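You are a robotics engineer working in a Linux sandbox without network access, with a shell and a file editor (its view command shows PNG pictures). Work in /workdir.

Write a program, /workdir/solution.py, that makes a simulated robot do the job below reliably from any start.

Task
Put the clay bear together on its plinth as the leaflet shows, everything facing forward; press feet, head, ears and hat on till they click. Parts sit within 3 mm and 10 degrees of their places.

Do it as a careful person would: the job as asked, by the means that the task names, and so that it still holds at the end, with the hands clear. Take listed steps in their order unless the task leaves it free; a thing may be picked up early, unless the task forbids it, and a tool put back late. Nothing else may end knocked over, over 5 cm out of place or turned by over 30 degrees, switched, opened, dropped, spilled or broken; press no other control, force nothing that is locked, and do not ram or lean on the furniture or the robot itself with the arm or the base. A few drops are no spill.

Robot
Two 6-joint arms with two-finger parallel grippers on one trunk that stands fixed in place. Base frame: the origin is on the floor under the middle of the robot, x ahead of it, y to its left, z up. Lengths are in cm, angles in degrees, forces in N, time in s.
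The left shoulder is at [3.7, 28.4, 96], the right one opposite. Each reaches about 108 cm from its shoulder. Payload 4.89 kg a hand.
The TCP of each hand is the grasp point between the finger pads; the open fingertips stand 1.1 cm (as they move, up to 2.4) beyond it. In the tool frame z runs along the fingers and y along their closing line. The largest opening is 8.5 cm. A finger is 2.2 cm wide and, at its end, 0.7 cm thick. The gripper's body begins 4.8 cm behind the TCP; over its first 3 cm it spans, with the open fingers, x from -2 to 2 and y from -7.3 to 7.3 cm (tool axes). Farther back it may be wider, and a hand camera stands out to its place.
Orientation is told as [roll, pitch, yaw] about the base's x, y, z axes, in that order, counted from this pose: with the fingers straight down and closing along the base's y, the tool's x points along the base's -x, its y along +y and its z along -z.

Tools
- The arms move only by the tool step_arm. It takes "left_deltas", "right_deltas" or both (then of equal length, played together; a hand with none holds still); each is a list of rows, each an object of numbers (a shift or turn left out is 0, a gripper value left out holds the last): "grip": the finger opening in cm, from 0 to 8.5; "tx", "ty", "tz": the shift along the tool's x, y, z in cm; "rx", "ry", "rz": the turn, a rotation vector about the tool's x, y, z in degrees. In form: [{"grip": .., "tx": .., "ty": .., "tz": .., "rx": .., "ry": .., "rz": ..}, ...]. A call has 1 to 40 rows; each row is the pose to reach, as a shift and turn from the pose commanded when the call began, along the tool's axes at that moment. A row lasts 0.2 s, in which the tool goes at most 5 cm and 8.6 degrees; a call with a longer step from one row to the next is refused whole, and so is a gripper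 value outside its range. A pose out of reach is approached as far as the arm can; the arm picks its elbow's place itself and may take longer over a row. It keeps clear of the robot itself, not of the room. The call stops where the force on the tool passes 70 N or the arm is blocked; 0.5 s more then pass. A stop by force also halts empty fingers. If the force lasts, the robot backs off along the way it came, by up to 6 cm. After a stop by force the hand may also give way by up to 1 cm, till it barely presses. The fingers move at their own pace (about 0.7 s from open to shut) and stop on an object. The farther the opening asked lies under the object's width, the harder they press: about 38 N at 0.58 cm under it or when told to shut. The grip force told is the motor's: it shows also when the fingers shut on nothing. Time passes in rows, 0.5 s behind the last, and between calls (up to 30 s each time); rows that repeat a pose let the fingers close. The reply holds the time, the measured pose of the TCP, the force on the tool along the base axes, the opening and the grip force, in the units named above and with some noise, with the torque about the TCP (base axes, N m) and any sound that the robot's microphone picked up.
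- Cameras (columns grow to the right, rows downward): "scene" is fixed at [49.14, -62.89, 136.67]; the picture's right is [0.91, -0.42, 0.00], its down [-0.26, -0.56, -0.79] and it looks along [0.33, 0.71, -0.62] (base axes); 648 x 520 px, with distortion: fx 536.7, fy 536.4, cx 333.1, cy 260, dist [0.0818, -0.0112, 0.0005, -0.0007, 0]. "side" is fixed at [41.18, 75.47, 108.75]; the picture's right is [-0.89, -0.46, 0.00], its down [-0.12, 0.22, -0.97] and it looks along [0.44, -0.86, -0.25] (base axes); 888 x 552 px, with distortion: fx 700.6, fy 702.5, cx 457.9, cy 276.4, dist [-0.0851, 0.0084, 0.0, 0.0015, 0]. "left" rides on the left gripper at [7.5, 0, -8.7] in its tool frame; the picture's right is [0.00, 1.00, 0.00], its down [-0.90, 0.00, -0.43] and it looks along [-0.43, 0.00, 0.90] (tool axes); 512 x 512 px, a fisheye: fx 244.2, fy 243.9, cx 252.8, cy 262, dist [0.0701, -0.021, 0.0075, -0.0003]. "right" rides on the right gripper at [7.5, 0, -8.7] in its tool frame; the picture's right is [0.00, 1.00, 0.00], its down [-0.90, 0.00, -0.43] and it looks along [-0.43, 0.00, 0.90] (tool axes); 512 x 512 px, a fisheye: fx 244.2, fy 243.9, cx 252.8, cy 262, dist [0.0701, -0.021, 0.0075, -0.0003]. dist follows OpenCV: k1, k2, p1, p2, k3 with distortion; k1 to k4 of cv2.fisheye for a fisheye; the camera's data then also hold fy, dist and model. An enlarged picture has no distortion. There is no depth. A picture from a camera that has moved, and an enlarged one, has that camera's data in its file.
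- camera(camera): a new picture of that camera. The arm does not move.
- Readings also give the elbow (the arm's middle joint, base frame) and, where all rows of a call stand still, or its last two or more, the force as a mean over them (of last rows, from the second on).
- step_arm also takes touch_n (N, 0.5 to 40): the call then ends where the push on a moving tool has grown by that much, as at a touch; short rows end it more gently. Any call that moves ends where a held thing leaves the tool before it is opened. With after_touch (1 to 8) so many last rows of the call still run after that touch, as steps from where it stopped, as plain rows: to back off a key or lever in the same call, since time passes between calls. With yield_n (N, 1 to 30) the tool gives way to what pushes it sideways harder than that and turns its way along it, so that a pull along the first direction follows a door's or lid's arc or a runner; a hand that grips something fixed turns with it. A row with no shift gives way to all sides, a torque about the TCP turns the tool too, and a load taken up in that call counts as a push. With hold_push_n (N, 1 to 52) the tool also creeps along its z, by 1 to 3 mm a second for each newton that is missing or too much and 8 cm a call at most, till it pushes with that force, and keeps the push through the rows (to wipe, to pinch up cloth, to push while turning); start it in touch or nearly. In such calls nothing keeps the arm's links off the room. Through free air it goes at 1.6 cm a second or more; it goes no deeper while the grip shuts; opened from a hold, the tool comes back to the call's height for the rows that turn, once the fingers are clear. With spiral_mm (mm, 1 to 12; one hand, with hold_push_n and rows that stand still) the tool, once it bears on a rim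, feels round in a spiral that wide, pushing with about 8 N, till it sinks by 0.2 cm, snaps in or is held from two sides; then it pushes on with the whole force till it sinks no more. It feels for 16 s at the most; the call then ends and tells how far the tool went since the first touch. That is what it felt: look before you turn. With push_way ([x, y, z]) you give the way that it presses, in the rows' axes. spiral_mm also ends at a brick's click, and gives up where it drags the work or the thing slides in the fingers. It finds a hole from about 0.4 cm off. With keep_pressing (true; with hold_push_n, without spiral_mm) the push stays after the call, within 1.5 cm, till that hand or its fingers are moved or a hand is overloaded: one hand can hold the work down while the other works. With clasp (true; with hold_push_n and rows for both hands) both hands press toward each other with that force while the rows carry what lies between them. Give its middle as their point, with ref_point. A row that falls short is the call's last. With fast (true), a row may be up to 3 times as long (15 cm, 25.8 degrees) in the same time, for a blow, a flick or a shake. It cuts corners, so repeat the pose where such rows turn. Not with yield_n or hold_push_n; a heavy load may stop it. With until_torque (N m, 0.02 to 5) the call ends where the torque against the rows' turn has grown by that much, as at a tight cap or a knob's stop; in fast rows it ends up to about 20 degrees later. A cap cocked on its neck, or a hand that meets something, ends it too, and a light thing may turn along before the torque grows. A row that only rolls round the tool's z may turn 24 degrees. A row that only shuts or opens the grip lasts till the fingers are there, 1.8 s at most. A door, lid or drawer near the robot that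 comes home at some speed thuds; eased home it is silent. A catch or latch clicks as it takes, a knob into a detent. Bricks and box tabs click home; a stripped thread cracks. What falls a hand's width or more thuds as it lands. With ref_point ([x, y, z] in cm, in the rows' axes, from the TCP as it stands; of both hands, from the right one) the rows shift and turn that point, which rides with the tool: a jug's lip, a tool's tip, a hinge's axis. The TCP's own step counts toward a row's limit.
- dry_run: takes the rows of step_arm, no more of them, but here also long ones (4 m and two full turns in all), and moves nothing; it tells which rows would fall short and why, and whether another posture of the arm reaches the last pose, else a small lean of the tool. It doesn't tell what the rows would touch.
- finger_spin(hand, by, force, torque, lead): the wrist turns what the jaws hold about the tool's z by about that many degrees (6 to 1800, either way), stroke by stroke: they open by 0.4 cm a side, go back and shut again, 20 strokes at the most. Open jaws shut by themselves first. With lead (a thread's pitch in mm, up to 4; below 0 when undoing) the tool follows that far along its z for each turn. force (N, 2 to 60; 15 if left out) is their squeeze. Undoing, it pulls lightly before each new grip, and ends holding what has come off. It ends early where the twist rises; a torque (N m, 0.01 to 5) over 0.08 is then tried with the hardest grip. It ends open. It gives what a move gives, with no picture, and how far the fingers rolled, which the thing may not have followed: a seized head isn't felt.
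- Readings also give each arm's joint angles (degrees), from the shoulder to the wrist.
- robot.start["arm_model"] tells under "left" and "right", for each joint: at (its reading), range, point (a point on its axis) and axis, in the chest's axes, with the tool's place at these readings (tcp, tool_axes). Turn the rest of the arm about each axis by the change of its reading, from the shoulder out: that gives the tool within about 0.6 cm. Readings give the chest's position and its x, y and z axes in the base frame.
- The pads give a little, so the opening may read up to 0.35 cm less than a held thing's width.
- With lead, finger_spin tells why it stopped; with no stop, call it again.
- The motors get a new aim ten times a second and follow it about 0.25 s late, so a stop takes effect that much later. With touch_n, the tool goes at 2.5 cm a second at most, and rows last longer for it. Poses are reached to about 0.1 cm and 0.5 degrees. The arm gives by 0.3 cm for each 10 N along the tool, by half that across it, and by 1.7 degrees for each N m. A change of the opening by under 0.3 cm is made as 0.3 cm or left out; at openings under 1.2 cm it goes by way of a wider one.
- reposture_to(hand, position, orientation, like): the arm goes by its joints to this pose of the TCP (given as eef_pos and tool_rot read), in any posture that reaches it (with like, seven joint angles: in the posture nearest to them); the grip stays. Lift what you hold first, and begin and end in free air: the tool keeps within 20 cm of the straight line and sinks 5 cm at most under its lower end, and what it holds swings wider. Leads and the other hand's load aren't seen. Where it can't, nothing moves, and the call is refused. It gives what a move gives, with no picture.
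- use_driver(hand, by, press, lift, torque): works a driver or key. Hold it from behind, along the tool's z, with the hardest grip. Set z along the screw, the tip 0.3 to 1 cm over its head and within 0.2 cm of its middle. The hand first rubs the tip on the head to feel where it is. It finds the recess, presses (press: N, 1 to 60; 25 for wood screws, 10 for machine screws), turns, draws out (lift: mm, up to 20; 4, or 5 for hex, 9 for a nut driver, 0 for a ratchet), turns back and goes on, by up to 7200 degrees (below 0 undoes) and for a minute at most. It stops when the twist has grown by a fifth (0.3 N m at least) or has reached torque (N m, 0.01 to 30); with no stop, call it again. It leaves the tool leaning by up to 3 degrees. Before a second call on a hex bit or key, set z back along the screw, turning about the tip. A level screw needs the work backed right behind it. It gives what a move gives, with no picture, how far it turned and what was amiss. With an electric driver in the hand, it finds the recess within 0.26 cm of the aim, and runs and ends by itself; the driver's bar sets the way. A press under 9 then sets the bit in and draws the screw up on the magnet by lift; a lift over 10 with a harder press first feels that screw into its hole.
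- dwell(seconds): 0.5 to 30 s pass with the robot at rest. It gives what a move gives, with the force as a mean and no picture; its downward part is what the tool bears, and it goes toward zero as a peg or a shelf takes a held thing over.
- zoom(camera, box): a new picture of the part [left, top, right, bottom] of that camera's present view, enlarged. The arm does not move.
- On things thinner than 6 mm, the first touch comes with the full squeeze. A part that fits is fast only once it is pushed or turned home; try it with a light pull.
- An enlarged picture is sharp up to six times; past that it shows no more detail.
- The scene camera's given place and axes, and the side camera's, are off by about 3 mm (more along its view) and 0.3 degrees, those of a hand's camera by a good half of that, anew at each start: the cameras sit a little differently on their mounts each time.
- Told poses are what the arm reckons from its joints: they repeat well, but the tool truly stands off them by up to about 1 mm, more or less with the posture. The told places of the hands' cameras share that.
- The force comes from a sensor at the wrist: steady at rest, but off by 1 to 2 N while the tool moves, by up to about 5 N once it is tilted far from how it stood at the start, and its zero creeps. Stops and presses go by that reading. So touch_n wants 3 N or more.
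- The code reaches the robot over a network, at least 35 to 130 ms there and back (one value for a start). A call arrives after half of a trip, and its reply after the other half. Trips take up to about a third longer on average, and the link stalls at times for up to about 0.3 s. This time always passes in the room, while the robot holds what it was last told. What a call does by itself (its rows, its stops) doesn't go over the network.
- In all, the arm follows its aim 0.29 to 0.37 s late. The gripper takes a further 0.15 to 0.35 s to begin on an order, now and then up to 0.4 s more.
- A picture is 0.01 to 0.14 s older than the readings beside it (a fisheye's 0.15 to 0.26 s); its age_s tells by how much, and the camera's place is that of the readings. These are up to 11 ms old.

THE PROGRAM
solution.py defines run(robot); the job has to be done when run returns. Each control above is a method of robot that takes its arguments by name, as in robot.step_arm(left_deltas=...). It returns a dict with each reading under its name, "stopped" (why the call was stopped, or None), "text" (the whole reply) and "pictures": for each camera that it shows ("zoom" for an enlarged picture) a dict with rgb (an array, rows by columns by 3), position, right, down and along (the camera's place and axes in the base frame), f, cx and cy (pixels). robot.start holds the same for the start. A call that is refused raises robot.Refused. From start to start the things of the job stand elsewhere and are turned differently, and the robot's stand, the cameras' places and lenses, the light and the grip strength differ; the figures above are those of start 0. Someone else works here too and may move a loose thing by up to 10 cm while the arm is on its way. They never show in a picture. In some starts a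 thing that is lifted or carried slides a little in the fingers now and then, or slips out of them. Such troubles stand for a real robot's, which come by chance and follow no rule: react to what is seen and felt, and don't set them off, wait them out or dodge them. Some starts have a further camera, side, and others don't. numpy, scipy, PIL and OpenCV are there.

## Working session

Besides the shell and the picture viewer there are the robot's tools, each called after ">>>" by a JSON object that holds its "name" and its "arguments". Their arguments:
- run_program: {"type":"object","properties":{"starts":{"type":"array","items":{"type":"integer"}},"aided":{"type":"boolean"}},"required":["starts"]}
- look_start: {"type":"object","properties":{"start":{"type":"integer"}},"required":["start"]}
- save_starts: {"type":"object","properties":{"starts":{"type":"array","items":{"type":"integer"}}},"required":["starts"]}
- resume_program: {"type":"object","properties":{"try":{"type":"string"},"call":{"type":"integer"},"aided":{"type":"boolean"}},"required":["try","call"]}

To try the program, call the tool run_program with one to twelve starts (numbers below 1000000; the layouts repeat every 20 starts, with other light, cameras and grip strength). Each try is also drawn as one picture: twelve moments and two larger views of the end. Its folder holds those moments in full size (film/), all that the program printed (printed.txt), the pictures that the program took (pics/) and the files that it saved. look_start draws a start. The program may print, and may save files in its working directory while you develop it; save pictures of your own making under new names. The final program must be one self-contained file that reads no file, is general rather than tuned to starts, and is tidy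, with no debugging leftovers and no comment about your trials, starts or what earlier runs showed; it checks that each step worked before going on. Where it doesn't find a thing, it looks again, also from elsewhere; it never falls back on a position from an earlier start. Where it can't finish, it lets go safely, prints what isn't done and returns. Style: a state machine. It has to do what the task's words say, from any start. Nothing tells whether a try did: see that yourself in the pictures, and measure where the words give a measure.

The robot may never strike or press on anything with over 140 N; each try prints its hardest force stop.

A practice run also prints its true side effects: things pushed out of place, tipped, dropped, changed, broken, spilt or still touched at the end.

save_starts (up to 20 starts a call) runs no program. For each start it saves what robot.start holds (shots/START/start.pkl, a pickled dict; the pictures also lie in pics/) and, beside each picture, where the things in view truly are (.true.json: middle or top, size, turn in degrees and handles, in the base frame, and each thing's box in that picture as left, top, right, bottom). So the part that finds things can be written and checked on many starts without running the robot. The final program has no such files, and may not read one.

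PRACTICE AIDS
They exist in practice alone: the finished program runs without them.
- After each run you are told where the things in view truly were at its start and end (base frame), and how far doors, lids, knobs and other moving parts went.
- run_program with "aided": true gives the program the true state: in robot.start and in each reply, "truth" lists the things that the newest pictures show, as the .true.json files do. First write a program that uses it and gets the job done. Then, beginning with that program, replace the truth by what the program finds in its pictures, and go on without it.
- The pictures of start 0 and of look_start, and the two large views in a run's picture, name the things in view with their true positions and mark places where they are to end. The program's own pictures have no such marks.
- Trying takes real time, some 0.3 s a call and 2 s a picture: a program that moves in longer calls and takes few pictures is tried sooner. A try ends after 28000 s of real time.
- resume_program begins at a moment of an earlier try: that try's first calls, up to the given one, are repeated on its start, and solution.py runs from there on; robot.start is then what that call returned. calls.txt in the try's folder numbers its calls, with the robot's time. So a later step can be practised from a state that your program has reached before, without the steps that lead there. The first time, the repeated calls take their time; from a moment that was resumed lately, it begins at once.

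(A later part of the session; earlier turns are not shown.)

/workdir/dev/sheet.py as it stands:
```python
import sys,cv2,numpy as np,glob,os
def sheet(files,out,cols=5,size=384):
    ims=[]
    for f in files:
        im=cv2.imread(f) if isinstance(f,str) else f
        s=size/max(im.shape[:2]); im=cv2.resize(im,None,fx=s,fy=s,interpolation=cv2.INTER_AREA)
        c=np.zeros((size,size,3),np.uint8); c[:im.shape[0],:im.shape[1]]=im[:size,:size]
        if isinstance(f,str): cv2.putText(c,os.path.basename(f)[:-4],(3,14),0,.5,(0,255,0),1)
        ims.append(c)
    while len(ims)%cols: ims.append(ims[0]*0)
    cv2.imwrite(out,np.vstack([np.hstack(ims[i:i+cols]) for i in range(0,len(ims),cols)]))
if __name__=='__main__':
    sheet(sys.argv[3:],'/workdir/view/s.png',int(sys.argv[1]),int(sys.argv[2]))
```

```bash
cd /workdir && cat src/e_finding.py && cat dev/ib.py
```

```text
# ------------------------------------------------------------- finding things

SPOKES = oval(1, 1, 2, 16)
YAWS = np.arange(0, 360, 5)
SPINS = np.array([turn(Z, yaw) for yaw in YAWS])
ALL_ROUND = [turn(Z, 137.5 * i) @ (np.sqrt(1 - z * z), 0, z) for i, z in enumerate(np.linspace(-0.98, 0.98, 60))]


def plinth_places(views, levels):
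    """Where a dark disc of the plinth's size may lie on lighter wood, the likeliest place first."""
    xs, ys = np.arange(25, 121), np.arange(-70, 71)
    flat = np.stack(np.meshgrid(xs, ys, indexing="ij"), -1).reshape(-1, 2)
    scores = np.zeros((len(levels), len(xs), len(ys)))
    for score, level in zip(scores, levels):
        points = np.c_[flat, np.full(len(flat), level + PLINTH_TOP / 2)]
        for view in views:
            pixels = view.project(points)
            seen = view.sees(points).reshape(score.shape)
            shade, wood, red = (view.sample(name, pixels).reshape(score.shape) for name in ("shade", "is wood", "is red"))
            inside, outside = np.array([shade, seen * np.maximum(wood, red)]), np.array([shade, seen * wood])
            for spoke, gap in itertools.product(SPOKES, (0.8, 1.8)):
                inner = np.roll(inside, -np.rint(spoke * (PLINTH_RADIUS - gap)).astype(int), (1, 2))
                outer = np.roll(outside, -np.rint(spoke * (PLINTH_RADIUS + gap)).astype(int), (1, 2))
                score += inner[1] * outer[1] * np.clip(inner[0] - outer[0] - 0.15, -0.3, 0.3) / (9.6 * len(views))
    places = []
    while len(places) < 3 and scores.max() > 0.2:
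        k, i, j = np.unravel_index(scores.argmax(), scores.shape)
        places.append(np.array([xs[i], ys[j], levels[k]], float))
        scores[:, np.hypot(xs[:, None] - xs[i], ys - ys[j]) < 8] = 0
    return places


def plinth_yaws(plinth, views):
    """The turns of the plinth that put its pegs, or the feet on them, where the pictures show them."""
    pegs = np.array([(s * FOOT_PEG[0], FOOT_PEG[1], PLINTH_TOP + 0.5) for s in (-1, 1)])
    yaws = np.arange(0, 360, 2)
    score = np.zeros(len(yaws))
    for view in views:
        middle = fit(plinth, [view], RESTING, reaches=(1, 0.6, 0.3, 0.2))[0].pose[:3, 3]
        points = middle + np.vstack([pegs @ turn(Z, yaw).T for yaw in yaws])
        pixels = view.project(points)
        shade = view.sample("shade", pixels)
        stands_out = np.maximum(np.clip(np.median(shade) - shade, 0, 0.5) * 2, view.sample("is red", pixels))
        score += (stands_out * view.sees(points)).reshape(-1, 2).prod(1)
    score = gaussian_filter1d(score, 1.5, mode="wrap")
    best = []
    while len(best) < 6 and score.max() > 0.02:
        best.append(yaws[score.argmax()])
        score[abs((yaws - best[-1] + 180) % 360 - 180) < 12] = 0
    return best


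def find_leaflets(views, level):
    """The standing leaflets: pale boards whose lower edge and corners have wood beside them."""
    slope = unit(LEAFLET_SLOPE)
    pairs = [(x * X + 0.8 * slope, x * X - 1.2 * Y) for x in np.linspace(-0.95, 0.95, 12) * LEAFLET_HALF]
    pairs += [(s * (LEAFLET_HALF - 1) * X + up * slope, s * (LEAFLET_HALF + 1.5) * X + up * slope)
              for s in (-1, 1) for up in (1, 2, 3, 4.5, 6)]
    probes = np.array(pairs).transpose(1, 0, 2).reshape(-1, 3)
    places = np.array(list(itertools.product(np.arange(50, 125, 1.0), np.arange(-110, 70, 1.5), [level])))
    yaws = np.arange(-126, -53, 4)
    scores = np.zeros((len(yaws), len(places)))
    for view in views:
        likely = np.flatnonzero(view.sample("is wood", view.project(places - 2 * X))
                                * sum(view.sample("is pale", view.project(places + up * (X / 2 + Z))) for up in (1, 2)))
        for score, yaw in zip(scores, yaws):
            pixels = view.project((places[likely, None] + probes @ turn(Z, yaw).T).reshape(-1, 3))
            pale, wood = ((view.sample(name, pixels) * view.frames(pixels)).reshape(len(likely), 2, -1)
                          for name in ("is pale", "is wood"))
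            score[likely] += np.mean((pale * (1 - wood))[:, 0] * (wood * (1 - pale))[:, 1], 1)
    found = []
    while len(found) < 2 and scores.max() > 0.6:
        k, i = np.unravel_index(scores.argmax(), scores.shape)
        leaflet = Thing("leaflet", pose(turn(Z, yaws[k]), places[i]))
        found.append(fit(leaflet, views, leeway((0.1, 0.1, 3), (1, 1.5, 0.1)), reaches=(1.5, 1, 0.6))[0])
        scores[:, np.linalg.norm(places - places[i], axis=1) < 40] = 0
    return found


def unexplained(view, colour, known):
    """The mask of a colour, without what the known things account for."""
    mask = (view.layer("is " + colour) > 0.5).astype(np.uint8)
    cover = np.zeros_like(mask)
    for thing in known:
        for solid in thing.shape.solids:
            points = thing.shape.skin if thing.kind == "leaflet" else solid.points
            if thing.kind == "leaflet" or solid.ink == colour:
                points = apply(thing.pose, solid.centre + (points - solid.centre) * (1 + 0.3 / solid.radius))
                hull = cv2.convexHull(np.clip(view.project(points), -2e4, 2e4).round().astype(np.int32))
                cv2.fillConvexPoly(cover, hull, 1)
    return mask * (1 - cv2.dilate(cover, np.ones((3, 3), np.uint8)))


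def spots(view, level, known):
    """The coloured patches on the table that no known thing accounts for: colour and place, the boldest first."""
    found = []
    for colour in sorted(set(COLOURS.values())):
        count, labels, stats, middles = cv2.connectedComponentsWithStats(unexplained(view, colour, known))
        for label in range(1, count):
            at = view.ground(middles[label], level + 1)
            if 0.35 < stats[label, cv2.CC_STAT_AREA] / view.scale(at) ** 2 < 150 and view.sees(at[None])[0]:
                found.append((view.layer(colour)[labels == label].sum(), colour, at))
    return [spot[1:] for spot in sorted(found, key=lambda spot: -spot[0])]


def lies_there(thing, views, others):
    """Whether the views show a part's colour wherever they should."""
    solid = thing.shape.solids[0]
    points = apply(thing.pose, solid.centre + 0.5 * (solid.points - solid.centre))
    shares = []
    for view in views:
        pixels = view.project(points[view.sees(points, others)])
        if len(pixels) > len(points) / 3:
            shares.append(1 - view.sample("is wood", pixels).mean())
    return min(shares, default=1) > 0.6


def guesses(view, colour, at, room, rests):
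    """Parts, resting in one of these ways, that would look like the patch at this place, each with its misfit (cm)."""
    size = int(0.25 * view.scale(at)) | 1
    mask = cv2.morphologyEx(unexplained(view, colour, room.things()), cv2.MORPH_OPEN, np.ones((3, 3), np.uint8))
    labels = cv2.connectedComponents(cv2.dilate(mask, np.ones((size, size), np.uint8)))[1] * mask
    pixels = np.argwhere(labels)[:, ::-1]
    if len(pixels) == 0:
        return []
    x, y = pixels[np.linalg.norm(pixels - view.project(at), axis=1).argmin()]
    support = (pixels[labels[labels > 0] == labels[y, x]] @ SPOKES.T).max(0)
    middle = support @ SPOKES / 8
    found = []
    for kind in (kind for kind in rests if COLOURS[kind] == colour):
        points = np.vstack([s.points[::3] if len(s.points) > 200 else s.points
                            for s in SHAPES[kind].solids if s.ink == colour])
        for down, level in itertools.product(rests[kind], (room.level, room.level + PLINTH_TOP)):
            lying = resting(kind, down, 0, 0, 0, level)
            place = view.ground(middle, lying.centre[2])
            off_plinth = length((place - room.plinth.centre)[:2]) - PLINTH_RADIUS
            if off_plinth < -2 if level == room.level else off_plinth > 0.3:
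                continue
            spun = apply(lying.pose, points) @ SPINS.transpose(0, 2, 1) + place * (1, 1, 0)
            miss = support - (view.project(spun.reshape(-1, 3)).reshape(len(YAWS), -1, 2) @ SPOKES.T).max(1)
            shifts = miss @ SPOKES / 8
            misfit = np.sqrt(np.mean((miss - shifts @ SPOKES.T) ** 2, 1)) / view.scale(at)
            for i in np.flatnonzero((misfit <= np.roll(misfit, 1)) & (misfit <= np.roll(misfit, -1))):
                x, y, _ = view.ground(middle + shifts[i], lying.centre[2])
                found.append((misfit[i], resting(kind, down, YAWS[i], x, y, level)))
    return sorted(found, key=lambda pair: pair[0])


def paint_evidence(thing, view, others):
    """How much of a part's paint shows where it should, less what is missing: a share of all of it."""
    painted = [mark for mark in thing.shape.marks if mark.painted]
    if not painted:
        return 0.0
    points = apply(thing.pose, np.vstack([mark.inside for mark in painted]))
    normals = np.vstack([mark.inside_normals for mark in painted]) @ thing.pose[:3, :3].T
    areas = np.concatenate([mark.areas for mark in painted])
    rays = view.eye - points
    facing = np.clip(np.sum(rays * normals, 1) / np.linalg.norm(rays, axis=1) * 3 - 0.5, 0, 1)
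    there = np.clip((view.sample("pallor", view.project(points)) - 0.55) * 8, -1, 1)
    return float(np.sum(areas * facing * there * view.sees(points, others)) / areas.sum())


def differs(a, b):
    """Whether two readings of one patch differ by more than which side is the front."""
    if a.kind != b.kind or length(a.centre - b.centre) > 1:
        return True
    if a.kind == "hat":
        return angle(a.pose[:3, 2], b.pose[:3, 2]) > 25
    return twist(a.pose, b.pose) > 25 and (a.kind == "collar" or twist(a.pose @ HALF_TURN, b.pose) > 25)


def rate(thing, views, others):
    """Fit a guess to each view.  Gives its score, the part as fitted, and how clearly the paint tells its front."""
    plain = Thing(thing.kind, thing.pose, thing.shape.plain(dowels=True))
    fits = [fit(plain, [view], leeway((1.5, 1.5, 30), (2, 2, view.play)), others, (0.45, 0.25, 0.15, 0.08))
            for view in views]
    flips = [np.eye(4), HALF_TURN] if thing.kind in FRONTED else [np.eye(4)]
    paints = [sum(paint_evidence(thing.at(fitted.pose @ flip), view, others) for (fitted, _), view in zip(fits, views))
              for flip in flips]
    fitted = thing.at(max(fits, key=lambda pair: pair[1])[0].pose @ flips[np.argmax(paints)])
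    usual = angle(fitted.pose[2, :3], -RESTS[thing.kind][0]) < 8
    agreement = np.mean(sorted(agreement for _, agreement in fits)[-2:])
    return (agreement + 0.25 * np.clip(max(paints), -1, 1) + 0.08 * usual, fitted,
            np.ptp(paints) if thing.kind in FRONTED else 1)


def identify(views, colour, at, room, fallen=()):
    """The part that best explains the patch of colour at a place, or None.  The fallen kinds may lie at any angle."""
    near, options, askew = room.near(at), [], []
    for view in views:
        found = guesses(view, colour, at, room, RESTS)
        for misfit, thing in found[:20]:
            if misfit < min(found[0][0] + 0.06, 0.35) and \
                    all(differs(thing, other) or angle(thing.pose[2, :3], other.pose[2, :3]) > 5 for other in options):
                options.append(thing)
        for _, thing in guesses(view, colour, at, room, dict.fromkeys(fallen, ALL_ROUND))[:16]:
            if all(differs(thing, other) for other in askew):
                askew.append(thing)
    askew = [fit(Thing(thing.kind, thing.pose, thing.shape.plain(dowels=False)), views, FALLEN, near, (1,) + THOROUGH)
             for thing in askew]
    options += [Thing(thing.kind, thing.pose) for thing, _ in sorted(askew, key=lambda pair: -pair[1])[:6]]
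    rated = [rate(thing, views, near) for thing in options]
    score, best, front = max(rated, key=lambda rating: rating[0], default=(0, None, 0))
    if score < 0.35:
        return None
    rival = max([other_score for other_score, other, _ in rated if differs(other, best)], default=0)
    best.sure = score > 0.45 and score - rival > 0.1 and front > 0.3
    return best


# How a part may have moved in the fingers, the least first: cm down, degrees swung, degrees turned.
SLIPS = sorted(((drop / 0.5 + abs(swing) / 15 + abs(spin) / 10, drop, swing, spin) for drop, swing, spin in
                itertools.product((0, 0.4, 0.8, 1.3, 1.8, 2.3), (0, -15, 15, -30, 30), (0, -12, 12))
                if (drop < 1 or not swing) and (drop < 0.5 and not swing or not spin)))


def find_held(expected, view, others):
    """The part in the fingers, which may have slid down, swung or turned there.  None if it is not made out."""
    closing = view.tool[:3, 1]
    down = unit(closing * closing[2] - Z)
    axes = np.array([np.cross(closing, down), closing, down]).T
    snug, loose = leeway((1, 1, 4), (0.05, 0.1, 0.05), axes), leeway((1, 8, 6), (0.1, 0.1, 0.3), axes)
    seen, score = fit(expected, [view], snug, others, FINE)
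    score += 0.1
    for size, drop, swing, spin in SLIPS:
        if score > 0.6:
            break
        R = turn(closing, swing) @ turn(down, spin)
        guess = expected.at(shifted(turned(expected.pose, R, expected.centre), drop * down))
        other, agreement = fit(guess, [view], loose, others, THOROUGH[1:])
        if agreement - 0.025 * size > score:
            seen, score = other, agreement - 0.025 * size
    return seen if fit(seen, [view], snug, others, FINE[:1])[1] > 0.35 else None


# identification benchmark: ib.py "RUNGLOB" [patch.py]
exec(open('/workdir/dev/lv.py').read().split("if __name__")[0])
if len(sys.argv)>2: exec(open(sys.argv[2]).read())
C=Counter(); t0=time.time()
for d in sorted(glob.glob('/workdir/runs/'+sys.argv[1])):
    V,Fs=pickle.load(open(d+'/log.pkl','rb')); seen=set()
    for fs in [f for f in Fs if f['who']=='identify' and 'colour' in f and f['views']]:
        key=(tuple(fs['views']),V[fs['views'][-1]]['play'],np.allclose(fs['cams'][-1],V[fs['views'][-1]]['told']),bool(fs['fallen']))
        if key in seen or len(seen)>45: continue
        seen.add(key)
        r2=Room(); r2.level=fs['level']; r2.plinth=Thing(*fs['known'][0]); r2.loose=[Thing(*k) for k in fs['known'][1:] if k[0]!='leaflet']
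        views=[mkview(V[i],c) for i,c in zip(fs['views'],fs['cams'])]
        for v in views: v.play=0.4 if np.allclose(v.camera,v.told) else 0.05
        T=[x for i in fs['views'] for x in V[i]['truth'] or [] if COLOURS.get(x['name'].split()[-1])==fs['colour'] and length(np.subtract(x['centre'],fs['at'])[:2])<4 and x['centre'][2]>60]
        t=identify(views,fs['colour'],fs['at'],r2,fs['fallen'])
        if not T: C['ghost '+('none' if not t else 'SURE' if t.sure else 'unsure')]+=1; continue
        if not t: C['missed']+=1; print(d[-7:],fs['views'],'missed',T[0]['name']); continue
        x=min(T,key=lambda x:length(t.centre-x['centre'])); tilt=angle(t.pose[:3,2],Z)
        ok=x['name'].split()[-1]==t.kind and length(t.centre-x['centre'])<1.2 and abs(tilt-x['tilt'])<14
        if ok and x['tilt']<5 and t.kind in FRONTED+('collar',): ok=abs((bearing(t.pose[:3,0])-x['yaw']+180)%360-180)<15
        k=('sure' if t.sure else 'unsure')+(' right' if ok else ' WRONG'); C[k]+=1
        if not ok: print(d[-7:],fs['views'],fs['fallen'],k,t.kind,t.centre,round(tilt),round(bearing(t.pose[:3,0])),'|',x['name'],x['centre'],x['tilt'],x['yaw'])
print(dict(C),round(time.time()-t0))
```

```bash
cd /workdir && cat src/i_job.py
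```

```text
# ---------------------------------------------------------- the state machine

State = Enum("State", "SURVEY CALIBRATE EXAMINE CHOOSE APPROACH GRASP ALIGN INSERT SEAT PRESS RELEASE INSPECT "
                      "TAMP SET_DOWN REVIEW RECOVER FINISH DONE")

# Where the hands look over the table from: ahead of the chest, out to the side, turned, leaning.
LOOKOUTS = ((62, 20, 0, 22), (52, 24, -15, 28), (72, 24, -25, 12), (60, 36, 0, 22), (46, 18, 0, 10))
MOST_TROUBLES, MOST_STEPS = 16, 420
TOLERANCE_CM, TOLERANCE_DEGREES = 0.3, 10
ON_CHAMFER, ENTERED = 0.12, 0.38


def search_pattern(spacing):
    """A honeycomb of points round the origin, the nearest first."""
    points = [(i + j / 2, j * 0.866) for i in range(-2, 3) for j in range(-2, 3) if abs(i + j) <= 2]
    return spacing * np.array(sorted(points, key=lambda point: (round(np.hypot(*point), 1), -abs(point[0]))))


@dataclass
class Doubt:
    """A patch of colour whose part is not yet made out for sure."""
    colour: str
    at: np.ndarray
    views: list
    guess: Thing = None
    looks: int = 0


class Job:
    """Each state is a method that does one step, checks it, and gives the next state."""

    def __init__(self, robot):
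        readings = dict(robot.start)
        self.robot, self.room = robot, Room()
        self.hands = [Hand(robot, side, readings) for side in ("left", "right")]
        self.planner = Planner(self.room, self.hands)
        self.plan = None
        self.doubts = []
        self.clicked = set()  # the slots whose parts were heard to click
        self.corrections, self.flaws = Counter(), {}
        self.setbacks = self.troubles = self.aims = 0

    def run(self):
        state = State.SURVEY
        for step in itertools.count():
            if state is State.DONE:
                return
            try:
                state = getattr(self, state.name.lower())()
            except (Trouble, self.robot.Refused) as trouble:
                print(f"{state.name.lower()}: {trouble}")
                self.troubles, self.setbacks = self.troubles + 1, self.setbacks + 1
                state = State.DONE if state is State.FINISH else State.RECOVER
            if (self.troubles > MOST_TROUBLES or step > MOST_STEPS) and state is not State.DONE:
                state = State.FINISH

    # Moving and looking

    def travel(self, hand, goal, width=None, then=()):
        """Take a hand by a free way to a pose, and on through further poses."""
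        way = self.planner.route(hand, goal, hand.width if width is None else width)
        if way is None:
            raise Trouble(f"no free way for the {hand.side} hand")
        stopped = hand.follow(way + list(then), grip=None if hand.held else width)
        self.check_hold(hand)
        if stopped:
            raise Trouble(stopped)

    def check_hold(self, hand):
        if hand.held and (not hand.pinches or abs(hand.width - self.plan.width) > 0.6):
            kind, hand.held = hand.held.kind, None
            raise Trouble(f"the {kind} has slipped")

    def make_room_for(self, hand):
        other = self.planner.other(hand)
        if distance(other.pose, other.rest) > 2:
            self.travel(other, other.rest, WIDEST)

    def look_from(self, hands, point, bearings, lean, reach, but=()):
        """Bring one of the hands to where it sees a point.  Gives that hand, or None."""
        for hand, T in self.planner.viewpoints(hands, point, bearings, lean, reach, but):
            self.make_room_for(hand)
            self.travel(hand, T, WIDEST)
            return hand
        return None

    def fit_figure(self, at, views, degrees, cm, reaches, others=()):
        """The plinth, with what is on it, fitted to the views from this place and turn on the table."""
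        room = self.room
        start = pose(turn(Z, bearing(at[:3, 0])), (at[0, 3], at[1, 3], room.level or at[2, 3]))
        riders = [Thing(SLOTS[name].kind, start @ T) for name, T in room.mounted.items()]
        prior = leeway((0.05, 0.05, degrees), (cm, cm, 0.04 if room.level else cm))
        return fit(Thing("plinth", start), views, prior, others, reaches, riders)

    def find_figure(self, wides):
        """Find the plinth in the hands' present views, whether it has been moved or not."""
        room, found = self.room, []
        levels = [room.level] if room.level else self.robot.start["chest position"][2] + np.arange(-40, -4, 2)
        for place in plinth_places(wides, levels):
            plinth, _ = fit(Thing("plinth", pose(None, place)), wides,
                            leeway(0.1, (2, 2, 0.05 if room.level else 2)), reaches=(1.5, 1, 0.5, 0.3))
            views = [hand.close_up(plinth.corners) for hand in self.hands
                     if hand.aimed().sees(apply(plinth.pose, plinth.shape.sparse)).mean() > 0.4]
            yaws = ([bearing(room.plinth.pose[:3, 0])] if room.plinth else []) + plinth_yaws(plinth, views)
            for rank, yaw in enumerate(yaws if views else []):
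                start = pose(turn(Z, yaw), plinth.pose[:3, 3])
                fitted, agreement = self.fit_figure(start, views, 5, 0.5, THOROUGH[:-2])
                unmoved = room.plinth and distance(fitted.pose, room.plinth.pose) < 0.6
                found.append((agreement - 0.02 * rank + 0.15 * bool(unmoved), fitted))
            if max((score for score, _ in found), default=0) > 0.35:
                room.plinth = max(found, key=lambda pair: pair[0])[1]
                room.level = room.level or room.plinth.pose[2, 3]
                room.ground.append(room.plinth.pose[:3, 3])
                return
        raise Trouble("the plinth is not in sight")

    def track(self, views, name, degrees):
        """Bring the figure's pose, and that of one part of it, up to date.  Gives whether it is still there."""
        room = self.room
        plinth, agreement = self.fit_figure(room.plinth.pose, views, degrees, 0.3, ROUGH, room.loose)
        if agreement < 0.3 or distance(plinth.pose, room.plinth.pose) > 1:
            return False
        room.plinth = self.fit_figure(plinth.pose, views, min(degrees, 0.5), 0.1, FINE, room.loose)[0]
        if name != "plinth":
            part, agreement = fit(room.part(name), views, leeway((0.3, 0.3, 2), 0.03), room.figure(but=name), FINE)
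            if agreement > 0.25:
                room.mounted[name] = inverse(room.plinth.pose) @ part.pose
        return True

    def see_hold(self, hand):
        """The held part as a close picture shows it, or None."""
        load = hand.load()
        view = hand.close_up(load.corners, 1.5)
        view.held = []
        return find_held(load, view, self.room.near(load.centre))

    def look_round(self):
        """Views of the whole figure from its two sides."""
        room, views = self.room, []
        for hand in sorted(self.hands, key=lambda hand: -distance(hand.pose, hand.rest)):
            bearings = [-yaw * hand.outward for yaw in (35, 20, 50, 0)]
            if self.look_from([hand], apply(room.plinth.pose, SLOTS["collar"].root), bearings, 45, 27, but=SHAPES):
                views.append(hand.close_up(np.vstack([thing.corners for thing in room.figure()])))
        if not views or not self.track(views, "plinth", 2):
            raise Trouble("the figure is no longer where it stood")
        return views

    def make_out(self, doubt):
        """Settle what a patch of colour is, as far as its views allow.  Gives whether that is sure."""
        room = self.room
        room.loose = without(room.loose, doubt.guess)
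        doubt.guess = identify(doubt.views[-3:], doubt.colour, doubt.at, room)
        if doubt.looks and not (doubt.guess and doubt.guess.sure):
            doubt.guess = identify(doubt.views[-3:], doubt.colour, doubt.at, room, room.lacks(doubt.colour))
        if doubt.guess:
            doubt.at = doubt.guess.centre
            room.loose.append(doubt.guess)
            room.ground.append(doubt.at)
        return bool(doubt.guess and doubt.guess.sure)

    # Getting to know the table

    def survey(self):
        """Look over the table with both hands: find the figure, the leaflets and the loose parts."""
        room = self.room
        ahead, out, yaw, lean = LOOKOUTS[max(0, self.setbacks - 1) % len(LOOKOUTS)]
        for hand in sorted(self.hands, key=lambda hand: -distance(hand.pose, hand.rest)):
            R = turn(Z, yaw * hand.outward) @ turn(Y, -lean) @ FINGERS_DOWN
            self.travel(hand, pose(R, np.add(self.robot.start["chest position"], (ahead, out * hand.outward, 10))),
                        WIDEST)
            hand.album = []
        wides = [hand.wide() for hand in self.hands]
        self.find_figure(wides)
        room.leaflets = find_leaflets(wides, room.level) or room.leaflets
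        room.loose = [thing for thing in room.loose
                      if thing.sure and lies_there(thing, wides, room.near(thing.centre, thing))]
        self.doubts, tried = [], []
        for wide in wides:
            while spot := next((spot for spot in spots(wide, room.level, room.things()) if room.lacks(spot[0])
                                and length(spot[1] - room.plinth.centre) < WORK_RADIUS
                                and all(length(spot[1] - at) > 2.5 for at in tried)), None):
                colour, at = spot
                tried.append(at)
                doubt = Doubt(colour, at, [hand.close_up(at[None], 4.5) for hand in self.hands
                                           if hand.aimed().shows_well(at)])
                if not self.make_out(doubt):
                    self.doubts.append(doubt)
        return State.CALIBRATE if self.hands[0].mount is None else State.EXAMINE

    def calibrate(self):
        """Learn how each camera sits on its hand, from the views so far and three more of the plinth."""
        room, views = self.room, []
        for hand in sorted(self.hands, key=lambda hand: -distance(hand.pose, hand.rest)):
            for yaw, lean, reach in ((40, 35, 27), (-70, 30, 24), (0, 10, 20)):
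                bearings = [share * yaw * hand.outward for share in (1, 0.7, 0.4)]
                if self.look_from([hand], room.plinth.centre, bearings, lean, reach):
                    views.append(hand.close_up(room.plinth.corners))
        (plinth, *things), mounts = calibrate([settled(thing, room.level) for thing in (room.plinth, *room.loose)],
                                              [hand.album for hand in self.hands])
        for hand, mount in zip(self.hands, mounts):
            for view in hand.album:
                view.correct(mount)
        if len(views) < 3 or min(fit(plinth, [view], RESTING, things, FINE)[1] for view in views) < 0.35:
            raise Trouble("the views of the plinth disagree")
        room.plinth, room.level = plinth, plinth.pose[2, 3]
        for hand, mount in zip(self.hands, mounts):
            hand.mount, hand.album = mount, []
        for old, new in zip(room.loose, things):
            old.pose = new.pose
        self.doubts = [doubt for doubt in self.doubts if not self.make_out(doubt)]
        return State.EXAMINE

    def examine(self):
        """Look from close by at a part that is not made out for sure, toward its front or back."""
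        room = self.room
        self.doubts = [doubt for doubt in self.doubts if doubt.guess or room.lacks(doubt.colour)
                       and all(length((thing.centre - doubt.at)[:2]) > 2.5 for thing in room.loose)]
        room.unclear = [doubt.at for doubt in self.doubts if not doubt.guess and doubt.colour != "yellow"]
        if not self.doubts:
            return State.CHOOSE
        doubt = min(self.doubts, key=lambda doubt: (doubt.guess is None, length(doubt.at - room.plinth.centre)))
        front = doubt.guess.pose[:3, 1] if doubt.guess else X
        seen_along = [(doubt.at - view.eye)[:2] for view in doubt.views]
        bearings = sorted(range(-110, 111, 20), key=lambda b: abs(b) / 300 - abs(heading(b) @ front)
                          + sum(angle(heading(b)[:2], along) < 25 for along in seen_along[2:]))
        hands = sorted(self.hands, key=lambda hand: -hand.outward * doubt.at[1])
        hand = self.look_from(hands, doubt.at, bearings, 35 if doubt.looks != 1 else 10, 23)
        doubt.looks += 1
        if hand:
            doubt.views.append(hand.close_up(doubt.at[None], 7.5))
        if self.make_out(doubt) or doubt.looks > (2 if doubt.guess else 0):
            self.doubts = without(self.doubts, doubt)
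        return State.EXAMINE

    # Taking a part

    def choose(self):
        """Plan the leaflet's next step."""
        due = self.room.due()
        if not due:
            return State.REVIEW
        if not any(part.kind == due[0].kind for part in self.room.loose):
            raise Trouble(f"no {due[0].kind} in sight")
        self.planner.caprice = 0.5 * max(0, self.setbacks - 1)
        self.plan = self.planner.next_move()
        if not self.plan:
            self.room.berth /= 2
            self.room.loose = [part for part in self.room.loose if part.kind != due[0].kind]
            raise Trouble(f"no way to take the {due[0].kind}")
        return State.APPROACH

    def approach(self):
        """Stop short of the part and see exactly how it lies."""
        room, plan = self.room, self.plan
        hand, part = plan.hand, plan.part
        engaged = plan.slot and room.on_peg(plan.slot, part)
        self.make_room_for(hand)
        self.travel(hand, backed(part.pose @ plan.grasp, STANDOFF),
                    plan.width + (SLACK_ON_FIGURE if engaged else SLACK_ON_TABLE))
        view, others = hand.close_up(part.corners, 1.5), room.near(part.centre, part)
        seen, agreement = fit(part, [view], LYING if engaged else RESTING, others)
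        if agreement < 0.4:
            seen, agreement = fit(part, [view], ASKEW, others, (1.0,) + THOROUGH)
        if agreement < 0.35 or paint_evidence(seen, view, others) < -0.2:
            room.loose = without(room.loose, part)
            raise Trouble(f"the {part.kind} is no longer as it lay")
        changed = length(seen.centre - part.centre) > 0.6 or twist(seen.pose, part.pose) > 10
        part.pose = seen.pose
        return State.CHOOSE if changed else State.GRASP

    def grasp(self):
        """Go down to the part, shut the fingers on it, and see how it sits between them."""
        room, plan = self.room, self.plan
        hand, part = plan.hand, plan.part
        T = part.pose @ plan.grasp
        room.loose = without(room.loose, part)
        hand.follow(straight(hand.pose, backed(T, 2.5), 1) + straight(backed(T, 2.5), T, 0.3) + [T] * 2, touch_n=4)
        if distance(hand.pose, T) > 0.3:
            raise Trouble(f"something is in the fingers' way to the {part.kind}")
        hand.grip(0)
        if not hand.pinches or abs(hand.width - plan.width) > 0.4:
            raise Trouble(f"the fingers did not shut on the {part.kind}")
        view, others = hand.close_up(part.corners), room.near(part.centre)
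        (seen, agreement), (turned_part, better) = (fit(part, [view], prior, others) for prior in (UNTURNED, RESTING))
        seen = turned_part if better > agreement + 0.2 else seen if agreement > 0.25 else part
        hand.hold(seen.at(seen.pose @ inverse(plan.symmetry)))
        hand.sounds, self.aims = [], 0
        if plan.slot and room.on_peg(plan.slot, part):
            return State.SEAT
        width = hand.width
        hand.line(shifted(hand.pose, LIFT * Z))
        if hand.pinches and abs(hand.width - width) > 0.15:
            hand.line(T, 0.3, touch_n=3)
            hand.held = None
            raise Trouble(f"the {part.kind} slides out of the fingers")
        self.check_hold(hand)
        return State.ALIGN if plan.slot else State.SET_DOWN

    # Putting it on

    def entry(self, gap):
        """The pose of the tool that holds the part this far before the tip of its peg."""
        slot = self.plan.slot
        return shifted(self.plan.hand.placing(self.room.seat(slot)), -(slot.travel + gap) * self.room.way(slot))

    def depth(self):
        """How far the held part is on its peg."""
        return self.plan.slot.travel - self.room.misfit(self.plan.slot, self.plan.hand.load())[0]

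    def look_at_joint(self):
        """A picture of the held part and the figure."""
        hand = self.plan.hand
        return hand.close_up(np.vstack([hand.load().corners, self.room.part(self.plan.slot.parent).corners]))

    def align(self):
        """Sight the peg past the held part, then bring the part to just before it and look again."""
        room, hand, slot = self.room, self.plan.hand, self.plan.slot
        self.aims += 1
        sighting = self.planner.sighting(hand, slot) if self.aims < 6 and self.planner.can_mount(hand, slot) else None
        if sighting is None:
            return State.SET_DOWN
        self.travel(hand, sighting)
        expected, seen = hand.load(), self.see_hold(hand)
        if not seen:
            print(f"the {slot.kind} is not to be made out in the fingers")
            return State.SET_DOWN
        hand.hold(seen)
        far = self.look_at_joint()
        if not self.track([far], slot.parent, 2):
            self.find_figure([each.wide() for each in self.hands])
            return State.ALIGN
        if strayed(seen, expected) > 0.5:
            return State.ALIGN
        hover = self.entry(0.4)
        self.travel(hand, self.entry(HOVER), then=straight(self.entry(HOVER), hover, 0.4) + [hover] * 2)
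        slid = self.aims < 4 and strayed(self.see_hold(hand) or hand.load(), hand.load()) > 0.15 + 0.1 * self.aims
        if slid or not self.track([far, self.look_at_joint()], slot.parent, 0.05):
            hand.line(self.entry(HOVER))
            return State.ALIGN
        return State.INSERT

    def peck(self, offset):
        """Try the part lightly on its peg, so far off the place that was seen.  Gives how deep it went."""
        hand, slot = self.plan.hand, self.plan.slot
        way = self.room.way(slot)
        across = unit(np.cross(way, hand.load().centre - hand.aimed().eye))
        before = shifted(self.entry(0.3), offset[0] * np.cross(across, way) + offset[1] * across)
        goal = shifted(before, (0.9 if slot.sideways else 1.4) * way)
        hand.line(before, 0.3)
        hand.follow(straight(before, goal, 0.13) + [goal], touch_n=4 if slot.sideways else 7)
        if not slot.sideways and ON_CHAMFER < self.depth() < ENTERED:
            hand.line(goal, 0.13, touch_n=12)
        self.check_hold(hand)
        if slot.sideways and not self.track([self.look_at_joint()], slot.parent, 1):
            return None
        return self.depth()

    def insert(self):
        """Feel for the peg round the place that was seen, till the part sinks onto it."""
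        hand, slot = self.plan.hand, self.plan.slot
        offsets, depths = search_pattern(0.2 if slot.on_post else 0.14), []
        for offset in offsets[:7 if self.aims < 2 else None]:
            if (depth := self.peck(offset)) is None:
                break
            depths.append(depth)
            if max(depths) - min(0, np.median(depths)) > ENTERED:
                if depth < max(depths):
                    self.peck(offsets[np.argmax(depths)])
                return State.SEAT
        hand.line(shifted(hand.pose, -(HOVER + max(0, self.depth())) * self.room.way(slot)), 0.5)
        return State.ALIGN

    def seat(self):
        """Slide the part along its peg till it meets its seat."""
        hand, slot = self.plan.hand, self.plan.slot
        way, to_go = self.room.way(slot), slot.travel - self.depth()
        if to_go > 0.2 or slot.sideways:
            close = shifted(hand.pose, max(0, to_go - 0.7) * way)
            goal = shifted(hand.pose, (to_go + (0.12 if slot.sideways else 0.6)) * way)
            hand.follow(straight(hand.pose, close, 0.4) + straight(close, goal, 0.13) + [goal] * 2,
                        touch_n=4 if slot.sideways else 7)
        return State.PRESS if slot.clicks else State.RELEASE

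    def push_to_click(self, hand, way, to_go):
        """Push harder and harder till there is a click."""
        seated = shifted(hand.pose, to_go * way)
        for force in (18, 26, 34):
            if not hand.clicked:
                hand.line(shifted(seated, (0.4 + 0.06 * force) * way), 0.12, touch_n=force)

    def press(self):
        slot = self.plan.slot
        self.push_to_click(self.plan.hand, self.room.way(slot), slot.travel - self.depth())
        return State.RELEASE

    def let_go(self, hand, slack):
        """Open the fingers a little and draw them back.  Gives the part where it was let go."""
        part, hand.held = hand.load(), None
        hand.grip(hand.width + slack)
        hand.line(backed(hand.pose, STANDOFF), 0.5, touch_n=8)
        return part

    def release(self):
        room, hand, slot = self.room, self.plan.hand, self.plan.slot
        part = self.let_go(hand, SLACK_ON_FIGURE)
        (self.clicked.add if hand.clicked else self.clicked.discard)(slot.name)
        room.note(slot, part, seated=hand.clicked)
        return State.INSPECT

    def measure(self, slot, views):
        """A mounted part as the views show it, or None if it is not there."""
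        room = self.room
        starts = [room.part(slot.name), Thing(slot.kind, room.seat(slot))]
        along = 0.03 if slot.name in self.clicked else 0.15
        prior = leeway(4, along if slot.sideways else (0.05, 0.05, along))
        part, agreement = max((fit(start, views, prior, room.figure(but=slot.name)) for start in starts),
                              key=lambda pair: pair[1])
        return part if agreement > 0.25 else None

    def judge(self, slot, part):
        """Gives whether a part stays as it is.  One that does not sit right, and can be moved, counts as loose again."""
        room = self.room
        if not part or not room.on_peg(slot, part):
            del room.mounted[slot.name]
            raise Trouble(f"the {slot.name} is not on its peg")
        to_go, beside, turned_by = room.misfit(slot, part)
        off = max(np.hypot(to_go, beside) / TOLERANCE_CM, turned_by / TOLERANCE_DEGREES)
        verdict = f"the {slot.name} is {10 * to_go:.1f} mm short and {turned_by:.0f} degrees off"
        self.flaws[slot.name] = verdict if off > 1 else None
        if off < 0.7 or slot.name in self.clicked or self.corrections[slot.name] > 2:
            room.note(slot, part, seated=True)
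            return True
        print(verdict)
        del room.mounted[slot.name]
        self.corrections[slot.name] += 1
        part.sure = True
        room.loose.append(part)
        return False

    def inspect(self):
        """See whether the part that was just let go sits where it should."""
        room, hand, slot = self.room, self.plan.hand, self.plan.slot
        view = hand.close_up(np.vstack([room.part(slot.name).corners, room.part(slot.parent).corners]))
        self.track([view], slot.parent, 0.3)
        part = self.measure(slot, [view])
        if not part:
            part = room.part(slot.name) if slot.name in self.clicked else self.measure(slot, self.look_round())
        if not self.judge(slot, part):
            return State.CHOOSE
        print(f"the {slot.name} is on")
        self.setbacks = 0
        return State.TAMP if slot.clicks and slot.name not in self.clicked else State.CHOOSE

    def tamp(self):
        """Press from above, with shut fingers, on a part that has not clicked in the grip."""
        slot = self.plan.slot
        part = self.room.part(slot.name)
        hand, T = self.planner.pressing(part, self.room.space(but=slot.name, fine=True))
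        if hand:
            self.make_room_for(hand)
            self.travel(hand, shifted(T, LIFT * Z), 0)
            hand.sounds = []
            hand.line(shifted(T, -0.8 * Z), 0.2, touch_n=5)
            self.push_to_click(hand, -Z, 0)
            hand.line(shifted(T, LIFT * Z))
            if hand.clicked:
                self.clicked.add(slot.name)
        return State.CHOOSE

    def set_down(self):
        """Lay the held part on the table."""
        room, plan = self.room, self.plan
        hand = plan.hand
        hand.hold(self.see_hold(hand) or hand.load())
        goal = self.planner.setting_down(hand, None if plan.slot else plan.goal)
        if goal is None:
            raise Trouble(f"no place for the {hand.held.kind}")
        self.lower(hand, hand.placing(goal))
        part = settled(self.let_go(hand, SLACK_ON_TABLE), room.level)
        room.loose.append(part)
        self.setbacks += bool(plan.slot)
        return State.CHOOSE

    def lower(self, hand, T):
        """Bring the hand over a pose and down till it, or what it holds, meets the table."""
        self.travel(hand, shifted(T, LIFT * Z))
        above = shifted(T, 0.8 * Z)
        hand.follow(straight(hand.pose, above, 0.5) + straight(above, shifted(T, -0.1 * Z), 0.13)
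                    + [shifted(T, -0.1 * Z)] * 2, touch_n=3)

    # The end, and mishaps

    def review(self):
        """Measure once more the parts that the head does not lock on the post."""
        views = self.look_round()
        right = [self.judge(slot, self.measure(slot, views)) for slot in SLOTS.values() if not slot.on_post]
        return State.FINISH if all(right) else State.CHOOSE

    def free(self, hand):
        """Leave a hand empty and drawn back, with what it held on the table if there is a way there."""
        if hand.held and hand.pinches:
            try:
                goal = self.planner.setting_down(hand)
                if goal is not None:
                    self.lower(hand, hand.placing(goal))
            except Trouble:
                hand.line(shifted(hand.pose, (self.room.level - hand.pose[2, 3]) * Z), 0.4, touch_n=4)
        hand.held = None
        if distance(hand.pose, hand.rest) > 2 and hand.width < WIDEST - 0.3:
            hand.grip(hand.width + SLACK_ON_TABLE)
            if hand.arm.solve(backed(hand.pose, 4)) is not None:
                hand.line(backed(hand.pose, 4), 0.5, touch_n=8)

    def recover(self):
        for hand in self.hands:
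            self.free(hand)
        return State.SURVEY

    def finish(self):
        """Say what is not done, if anything, and take the hands away."""
        undone = [f"the {name} is not on" if name not in self.room.mounted else
                  f"the {name} has not clicked" if slot.clicks and name not in self.clicked else self.flaws.get(name)
                  for name, slot in SLOTS.items()]
        print("Not done: " + "; ".join(filter(None, undone)) if any(undone) else "The bear is put together.")
        for hand in sorted(self.hands, key=lambda hand: -distance(hand.pose, hand.rest)):
            self.free(hand)
            self.travel(hand, hand.rest, WIDEST)
        return State.DONE


def run(robot):
    Job(robot).run()
```

```bash
cd /workdir && cat src/f_hand.py src/g_room.py; cat dev/build.sh; cat dev/lv.py | head -40; cat dev/h5.py
```

```text
# --------------------------------------------------------------------- a hand

class Trouble(Exception):
    """A step did not go as planned; the state machine looks again and goes on from what it finds."""


class Hand:
    """Moves one arm, takes its camera's pictures and keeps track of what it holds."""

    def __init__(self, robot, side, readings):
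        self.robot, self.side, self.readings = robot, side, readings
        self.arm = Kinematics(robot.start, side)
        self.lens = robot.start["pictures"][side]
        self.outward = self.arm.mirror[1]
        self.rest = pose(turn(Z, -28 * self.outward) @ turn(Y, -25) @ FINGERS_DOWN,
                         np.add(robot.start["chest position"], (44, 42 * self.outward, 12)))
        self.mount, self.album = None, []  # the album keeps the close views till the mount is learnt from them
        self.held, self.sounds = None, []

    @property
    def pose(self):
        return tool_pose(self.readings, self.side)

    @property
    def width(self):
        return self.readings[self.side + "_width"]

    @property
    def pinches(self):
        """Whether the fingers press on something between them."""
        return self.readings[self.side + "_finger_force"] > 5 and self.width > 0.4

    @property
    def clicked(self):
        """Whether a part was heard to click, and not to come off again."""
        return next((sound != "pop" for sound in self.sounds[::-1] if sound in ("snap", "click", "pop")), False)

    def hold(self, part):
        """Note that the fingers hold this part, as it stands in the room."""
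        self.held = part.at(inverse(self.pose) @ part.pose)

    def load(self, tool=None):
        """The held part where it is in the room, or would be with this pose of the tool."""
        return self.held.at((self.pose if tool is None else tool) @ self.held.pose)

    def placing(self, T):
        """The pose of the tool that brings the held part to this pose."""
        return T @ inverse(self.held.pose)

    def balls(self, tool):
        """The arm and the hand as balls, for the other arm to keep clear of."""
        centres, radii = self.arm.bones(self.arm.solve(tool, strict=False))
        return np.vstack([centres, apply(tool, [(0, 0, -2), (2, 0, -10), (0, 0, -18)])]), np.r_[radii, 8, 9, 6] + 4

    def send(self, rows, **options):
        reply = self.robot.step_arm(**{self.side + "_deltas": rows}, **options)
        self.readings.update(reply)
        self.sounds += str(reply.get("heard") or "").replace(",", " ").split()
        return reply["stopped"]

    def follow(self, poses, grip=None, **options):
        """Go through these poses, one a row.  Gives why the hand stopped short, or None."""
        while poses:
            origin, rows = self.pose, []
            for T in itertools.takewhile(lambda T: twist(origin, T) < 150, poses[:40]):
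                step = inverse(origin) @ T
                values = np.r_[step[:3, 3], np.degrees(rotation_vector(step))]
                rows.append(dict(zip(("tx", "ty", "tz", "rx", "ry", "rz"), values.tolist())))
            if grip is not None:
                rows = [dict(row, grip=float(np.clip(grip, 0, WIDEST))) for row in rows]
            stopped, poses = self.send(rows, **options), poses[len(rows):]
            if stopped:
                return stopped
        return None

    def line(self, goal, cm=1.0, **options):
        """Go straight to a pose at so many cm a row, and settle there."""
        return self.follow(straight(self.pose, goal, cm) + [goal] * 2, **options)

    def grip(self, width):
        self.send([{"grip": float(np.clip(width, 0, WIDEST))}])

    def view(self, reply, name):
        self.readings.update(reply)
        view = View(reply["pictures"][name], self.mount, self.pose, self.width)
        view.held = [self.load()] if self.held else []
        return view

    def wide(self):
        return self.view(self.robot.camera(camera=self.side), self.side)

    def aimed(self, tool=None):
        """What the camera would have in view from this pose of the tool; no picture is taken."""
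        tool = self.pose if tool is None else tool
        view = View(self.lens, self.mount, tool, self.width).posed(tool @ LENS)
        view.held = [self.load(tool)] if self.held else []
        return view

    def close_up(self, points, border=1.0):
        """An enlarged picture that holds these points with a border (cm) round them."""
        lens = self.aimed()
        pixels = lens.project(points)
        room = border * lens.focal[0] / np.linalg.norm(np.atleast_2d(points) - lens.eye, axis=1).min()
        low, high = pixels.min(0) - room, pixels.max(0) + room
        half = np.clip((high - low).max() / 2, 42, 170)
        middle = np.clip((low + high) / 2, half + 8, lens.size - half - 8)
        box = [int(v) for v in (*(middle - half), *(middle + half))]
        view = self.view(self.robot.zoom(camera=self.side, box=box), "zoom")
        if self.mount is None:
            self.album.append(view)
        return view


# ------------------------------------------------------------------- the room

WORK_RADIUS = 56


class Room:
    """What is known of the table and the things on it."""

    def __init__(self):
        self.level = self.plinth = None
        self.mounted = {}  # slot name -> pose of the part in the plinth's frame
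        self.loose, self.leaflets = [], []
        self.unclear = []  # places of things that are seen but not yet made out
        self.ground = []  # places that are known to be table
        self.berth = 1.3  # how far the hands keep from the leaflets

    def part(self, name):
        return self.plinth if name == "plinth" else Thing(SLOTS[name].kind, self.plinth.pose @ self.mounted[name])

    def figure(self, but=None):
        return [self.part(name) for name in ("plinth", *self.mounted) if name != but] if self.plinth else []

    def things(self):
        return self.figure() + self.loose + self.leaflets

    def near(self, point, but=None):
        """The things that may stand in a close view of this point."""
        return [thing for thing in without(self.figure() + self.loose, but) if length(thing.centre - point) < 18]

    def seat(self, slot):
        return self.part(slot.parent).pose @ slot.seat

    def way(self, slot):
        return self.part(slot.parent).pose[:3, :3] @ slot.way

    def note(self, slot, part, seated):
        """Keep a part as mounted.  One that is seated can only be turned about its peg."""
        T = part.pose
        if seated:
            seat, way = self.seat(slot), self.way(slot)
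            spin = min((rotation_vector(T @ S @ inverse(seat)) for S in SYMMETRIES[slot.kind]), key=length) @ way
            T = turned(seat, rotation(spin * way), apply(seat, slot.mouth))
        self.mounted[slot.name] = inverse(self.plinth.pose) @ T

    def due(self):
        """The open slots of the leaflet's first unfinished step."""
        todo = [slot for slot in SLOTS.values() if slot.name not in self.mounted]
        return [slot for slot in todo if slot.kind == todo[0].kind]

    def lacks(self, colour):
        """The kinds of this colour of which a part is still to be found."""
        todo = Counter(slot.kind for slot in SLOTS.values() if slot.name not in self.mounted)
        return [kind for kind in todo - Counter(part.kind for part in self.loose if part.sure) if COLOURS[kind] == colour]

    def misfit(self, slot, part):
        """How a part stands to its seat: cm still to go, cm beside the peg, degrees turned."""
        seat, way = self.seat(slot), self.way(slot)
        off = apply(seat, slot.mouth) - min((apply(part.pose @ S, slot.mouth) for S in SYMMETRIES[slot.kind]),
                                            key=lambda mouth: -mouth @ way)
        turned_by = angle(seat[:3, 2], part.pose[:3, 2]) if slot.kind == "hat" else \
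            min(twist(seat, part.pose @ S) for S in SYMMETRIES[slot.kind])
        return float(off @ way), length(off - (off @ way) * way), turned_by

    def on_peg(self, slot, part):
        to_go, beside, turned_by = self.misfit(slot, part)
        return -0.5 < to_go < slot.travel - 0.25 and beside < 0.4 and turned_by < 40

    def space(self, but=None, arms=(), fine=False):
        """What a hand has to keep clear of, but for one loose part or slot.  Off the work area it stays high."""
        balls = [(np.zeros((0, 3)), 0), *arms, (np.reshape(self.unclear, (-1, 3)), 4.5)]
        for things, margin in ((self.figure(but), 0.08), (without(self.loose, but), 0.4), (self.leaflets, self.berth)):
            balls += [(apply(t.pose, t.shape.skin if fine else t.shape.sparse), margin + 0.3 * (not fine))
                      for t in things]
        if self.plinth:
            fence = itertools.product(np.arange(-20, 41, 8), (-WORK_RADIUS - 10, WORK_RADIUS + 10), (5, 15))
            balls.append((np.array(list(fence)) + self.plinth.pose[:3, 3], 10))
        return Space(self.level or 0, np.vstack([points for points, _ in balls]),
                     np.concatenate([np.broadcast_to(radius, len(points)) for points, radius in balls]))

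    def free_spots(self, part):
        """A few open places on the table, the handiest first."""
        ground = np.float32([place[:2] for place in self.ground])
        hull = cv2.convexHull(ground)
        grid = itertools.product(*(np.arange(low, high + 1, 2.0) for low, high in zip(ground.min(0), ground.max(0))))
        spots = np.array([spot for spot in grid if cv2.pointPolygonTest(hull, spot, True) > -1]).reshape(-1, 2)
        taken = np.vstack([apply(thing.pose, thing.shape.sparse) for thing in without(self.things(), part)])
        clear = cdist(spots, taken[:, :2]).min(1)
        score = np.minimum(clear, 12) - 0.1 * np.linalg.norm(spots - part.centre[:2], axis=1) \
            - 0.25 * abs(spots[:, 0] - 68) - 100 * (clear < part.shape.radius + 1)
        found = []
        while len(found) < 4 and len(spots) and score.max() > -50:
            found.append(spots[score.argmax()])
            score[np.linalg.norm(spots - found[-1], axis=1) < 9] = -100
        return found


#!/bin/bash
# build.sh [final]
cd /workdir
cat src/[a-z]_*.py > solution.py
[ "$1" = final ] || cat dev/log.py >> solution.py
[ -n "$1" ] && [ "$1" != final ] && cat "$1" >> solution.py
python3 -c "import ast;ast.parse(open('solution.py').read())" && wc -l solution.py
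# helpers to load a run's log
exec(open('/workdir/dev/load.py').read())
def load_run(n):
    d=glob.glob(f'/workdir/runs/{n}*')[0]; vs,fits=pickle.load(open(d+'/log.pkl','rb')); return vs,fits
def mkview(d,cam=None,held=None):
    v=View.__new__(View); v.__dict__.update({k:x for k,x in d.items() if k not in('png','held')}); v.cache={}
    v.rgb=cv2.imdecode(d['png'],1)[:,:,::-1].copy(); v.held=[Thing(k,T) for k,T in (d['held'] if held is None else held)]
    if cam is not None: v.camera=cam
    return v
def show_fits(vs,fits,ids,cols=3,size=500):
    fs=[]
    for i in ids:
        f=fits[i]; v=mkview(vs[f['views'][-1]],f['cams'][-1],f['held'][-1]); t=Thing(f['kind'],f['end'])
        R=[Thing(k,f['end']@inverse(f['start'])@T) for k,T in f['riders']]
        im=draw(v,[t]+R,[Thing(k,T) for k,T in f['others']],k=1); cv2.putText(im,f"#{i} {f['kind']} a={f['a']:.2f}",(5,25),0,0.8,(255,255,0),2)
        cv2.imwrite(f'/workdir/view/_f{i}.png',im); fs.append(f'/workdir/view/_f{i}.png')
    import subprocess; subprocess.run(['python3','/workdir/dev/sheet.py',str(cols),str(size)]+fs)
if __name__=='__main__' and len(sys.argv)>2 and sys.argv[0].endswith('lv.py'):
    vs,fits=load_run(sys.argv[1]); show_fits(vs,fits,[int(a) for a in sys.argv[2:]])
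exec(open('/workdir/dev/lv.py').read().split("if __name__")[0])
V,Fs=load_run('014_start34')
v=mkview(V[32]); th=resting('foot',-Z,82,65.76,27.9,73.47); th=fit(th,[v],RESTING,[],ROUGH)[0]
print(v.scale(th.centre))
for reach in (0.3,0.15,0.08):
    p,off,w,n=edges(v,th,[],reach); print(reach,n,len(off),np.round(off[::max(1,len(off)//25)],2))
c=v.project(th.centre)[0].astype(int); r=int(v.scale(th.centre)*2.4)
col=v.layer('colour'); R,G,B=np.moveaxis(col,2,0)
L=[v.rgb[:,:,::-1],v.layer('red'),np.log(R+.02)-np.log(G+.02),R,G,B]
def g(a):
    a=a[c[1]-r:c[1]+r,c[0]-r:c[0]+r].astype(np.float32)
    if a.ndim==2: a=np.dstack([(a-a.min())/np.ptp(a)*255]*3)
    return cv2.resize(a,(400,400),interpolation=cv2.INTER_CUBIC).clip(0,255).astype(np.uint8)
cv2.imwrite('/workdir/view/s.png',np.vstack([np.hstack([g(a) for a in L[:3]]),np.hstack([g(a) for a in L[3:]])]))
pts,nrm,_,_=outline(v,th); px=v.project(pts)
for j in range(0,len(pts),len(pts)//7): print(nrm[j].round(1),np.round(v.sample('red',px[j]+np.arange(-10,5,1.5)[:,None]*nrm[j]),2))
```

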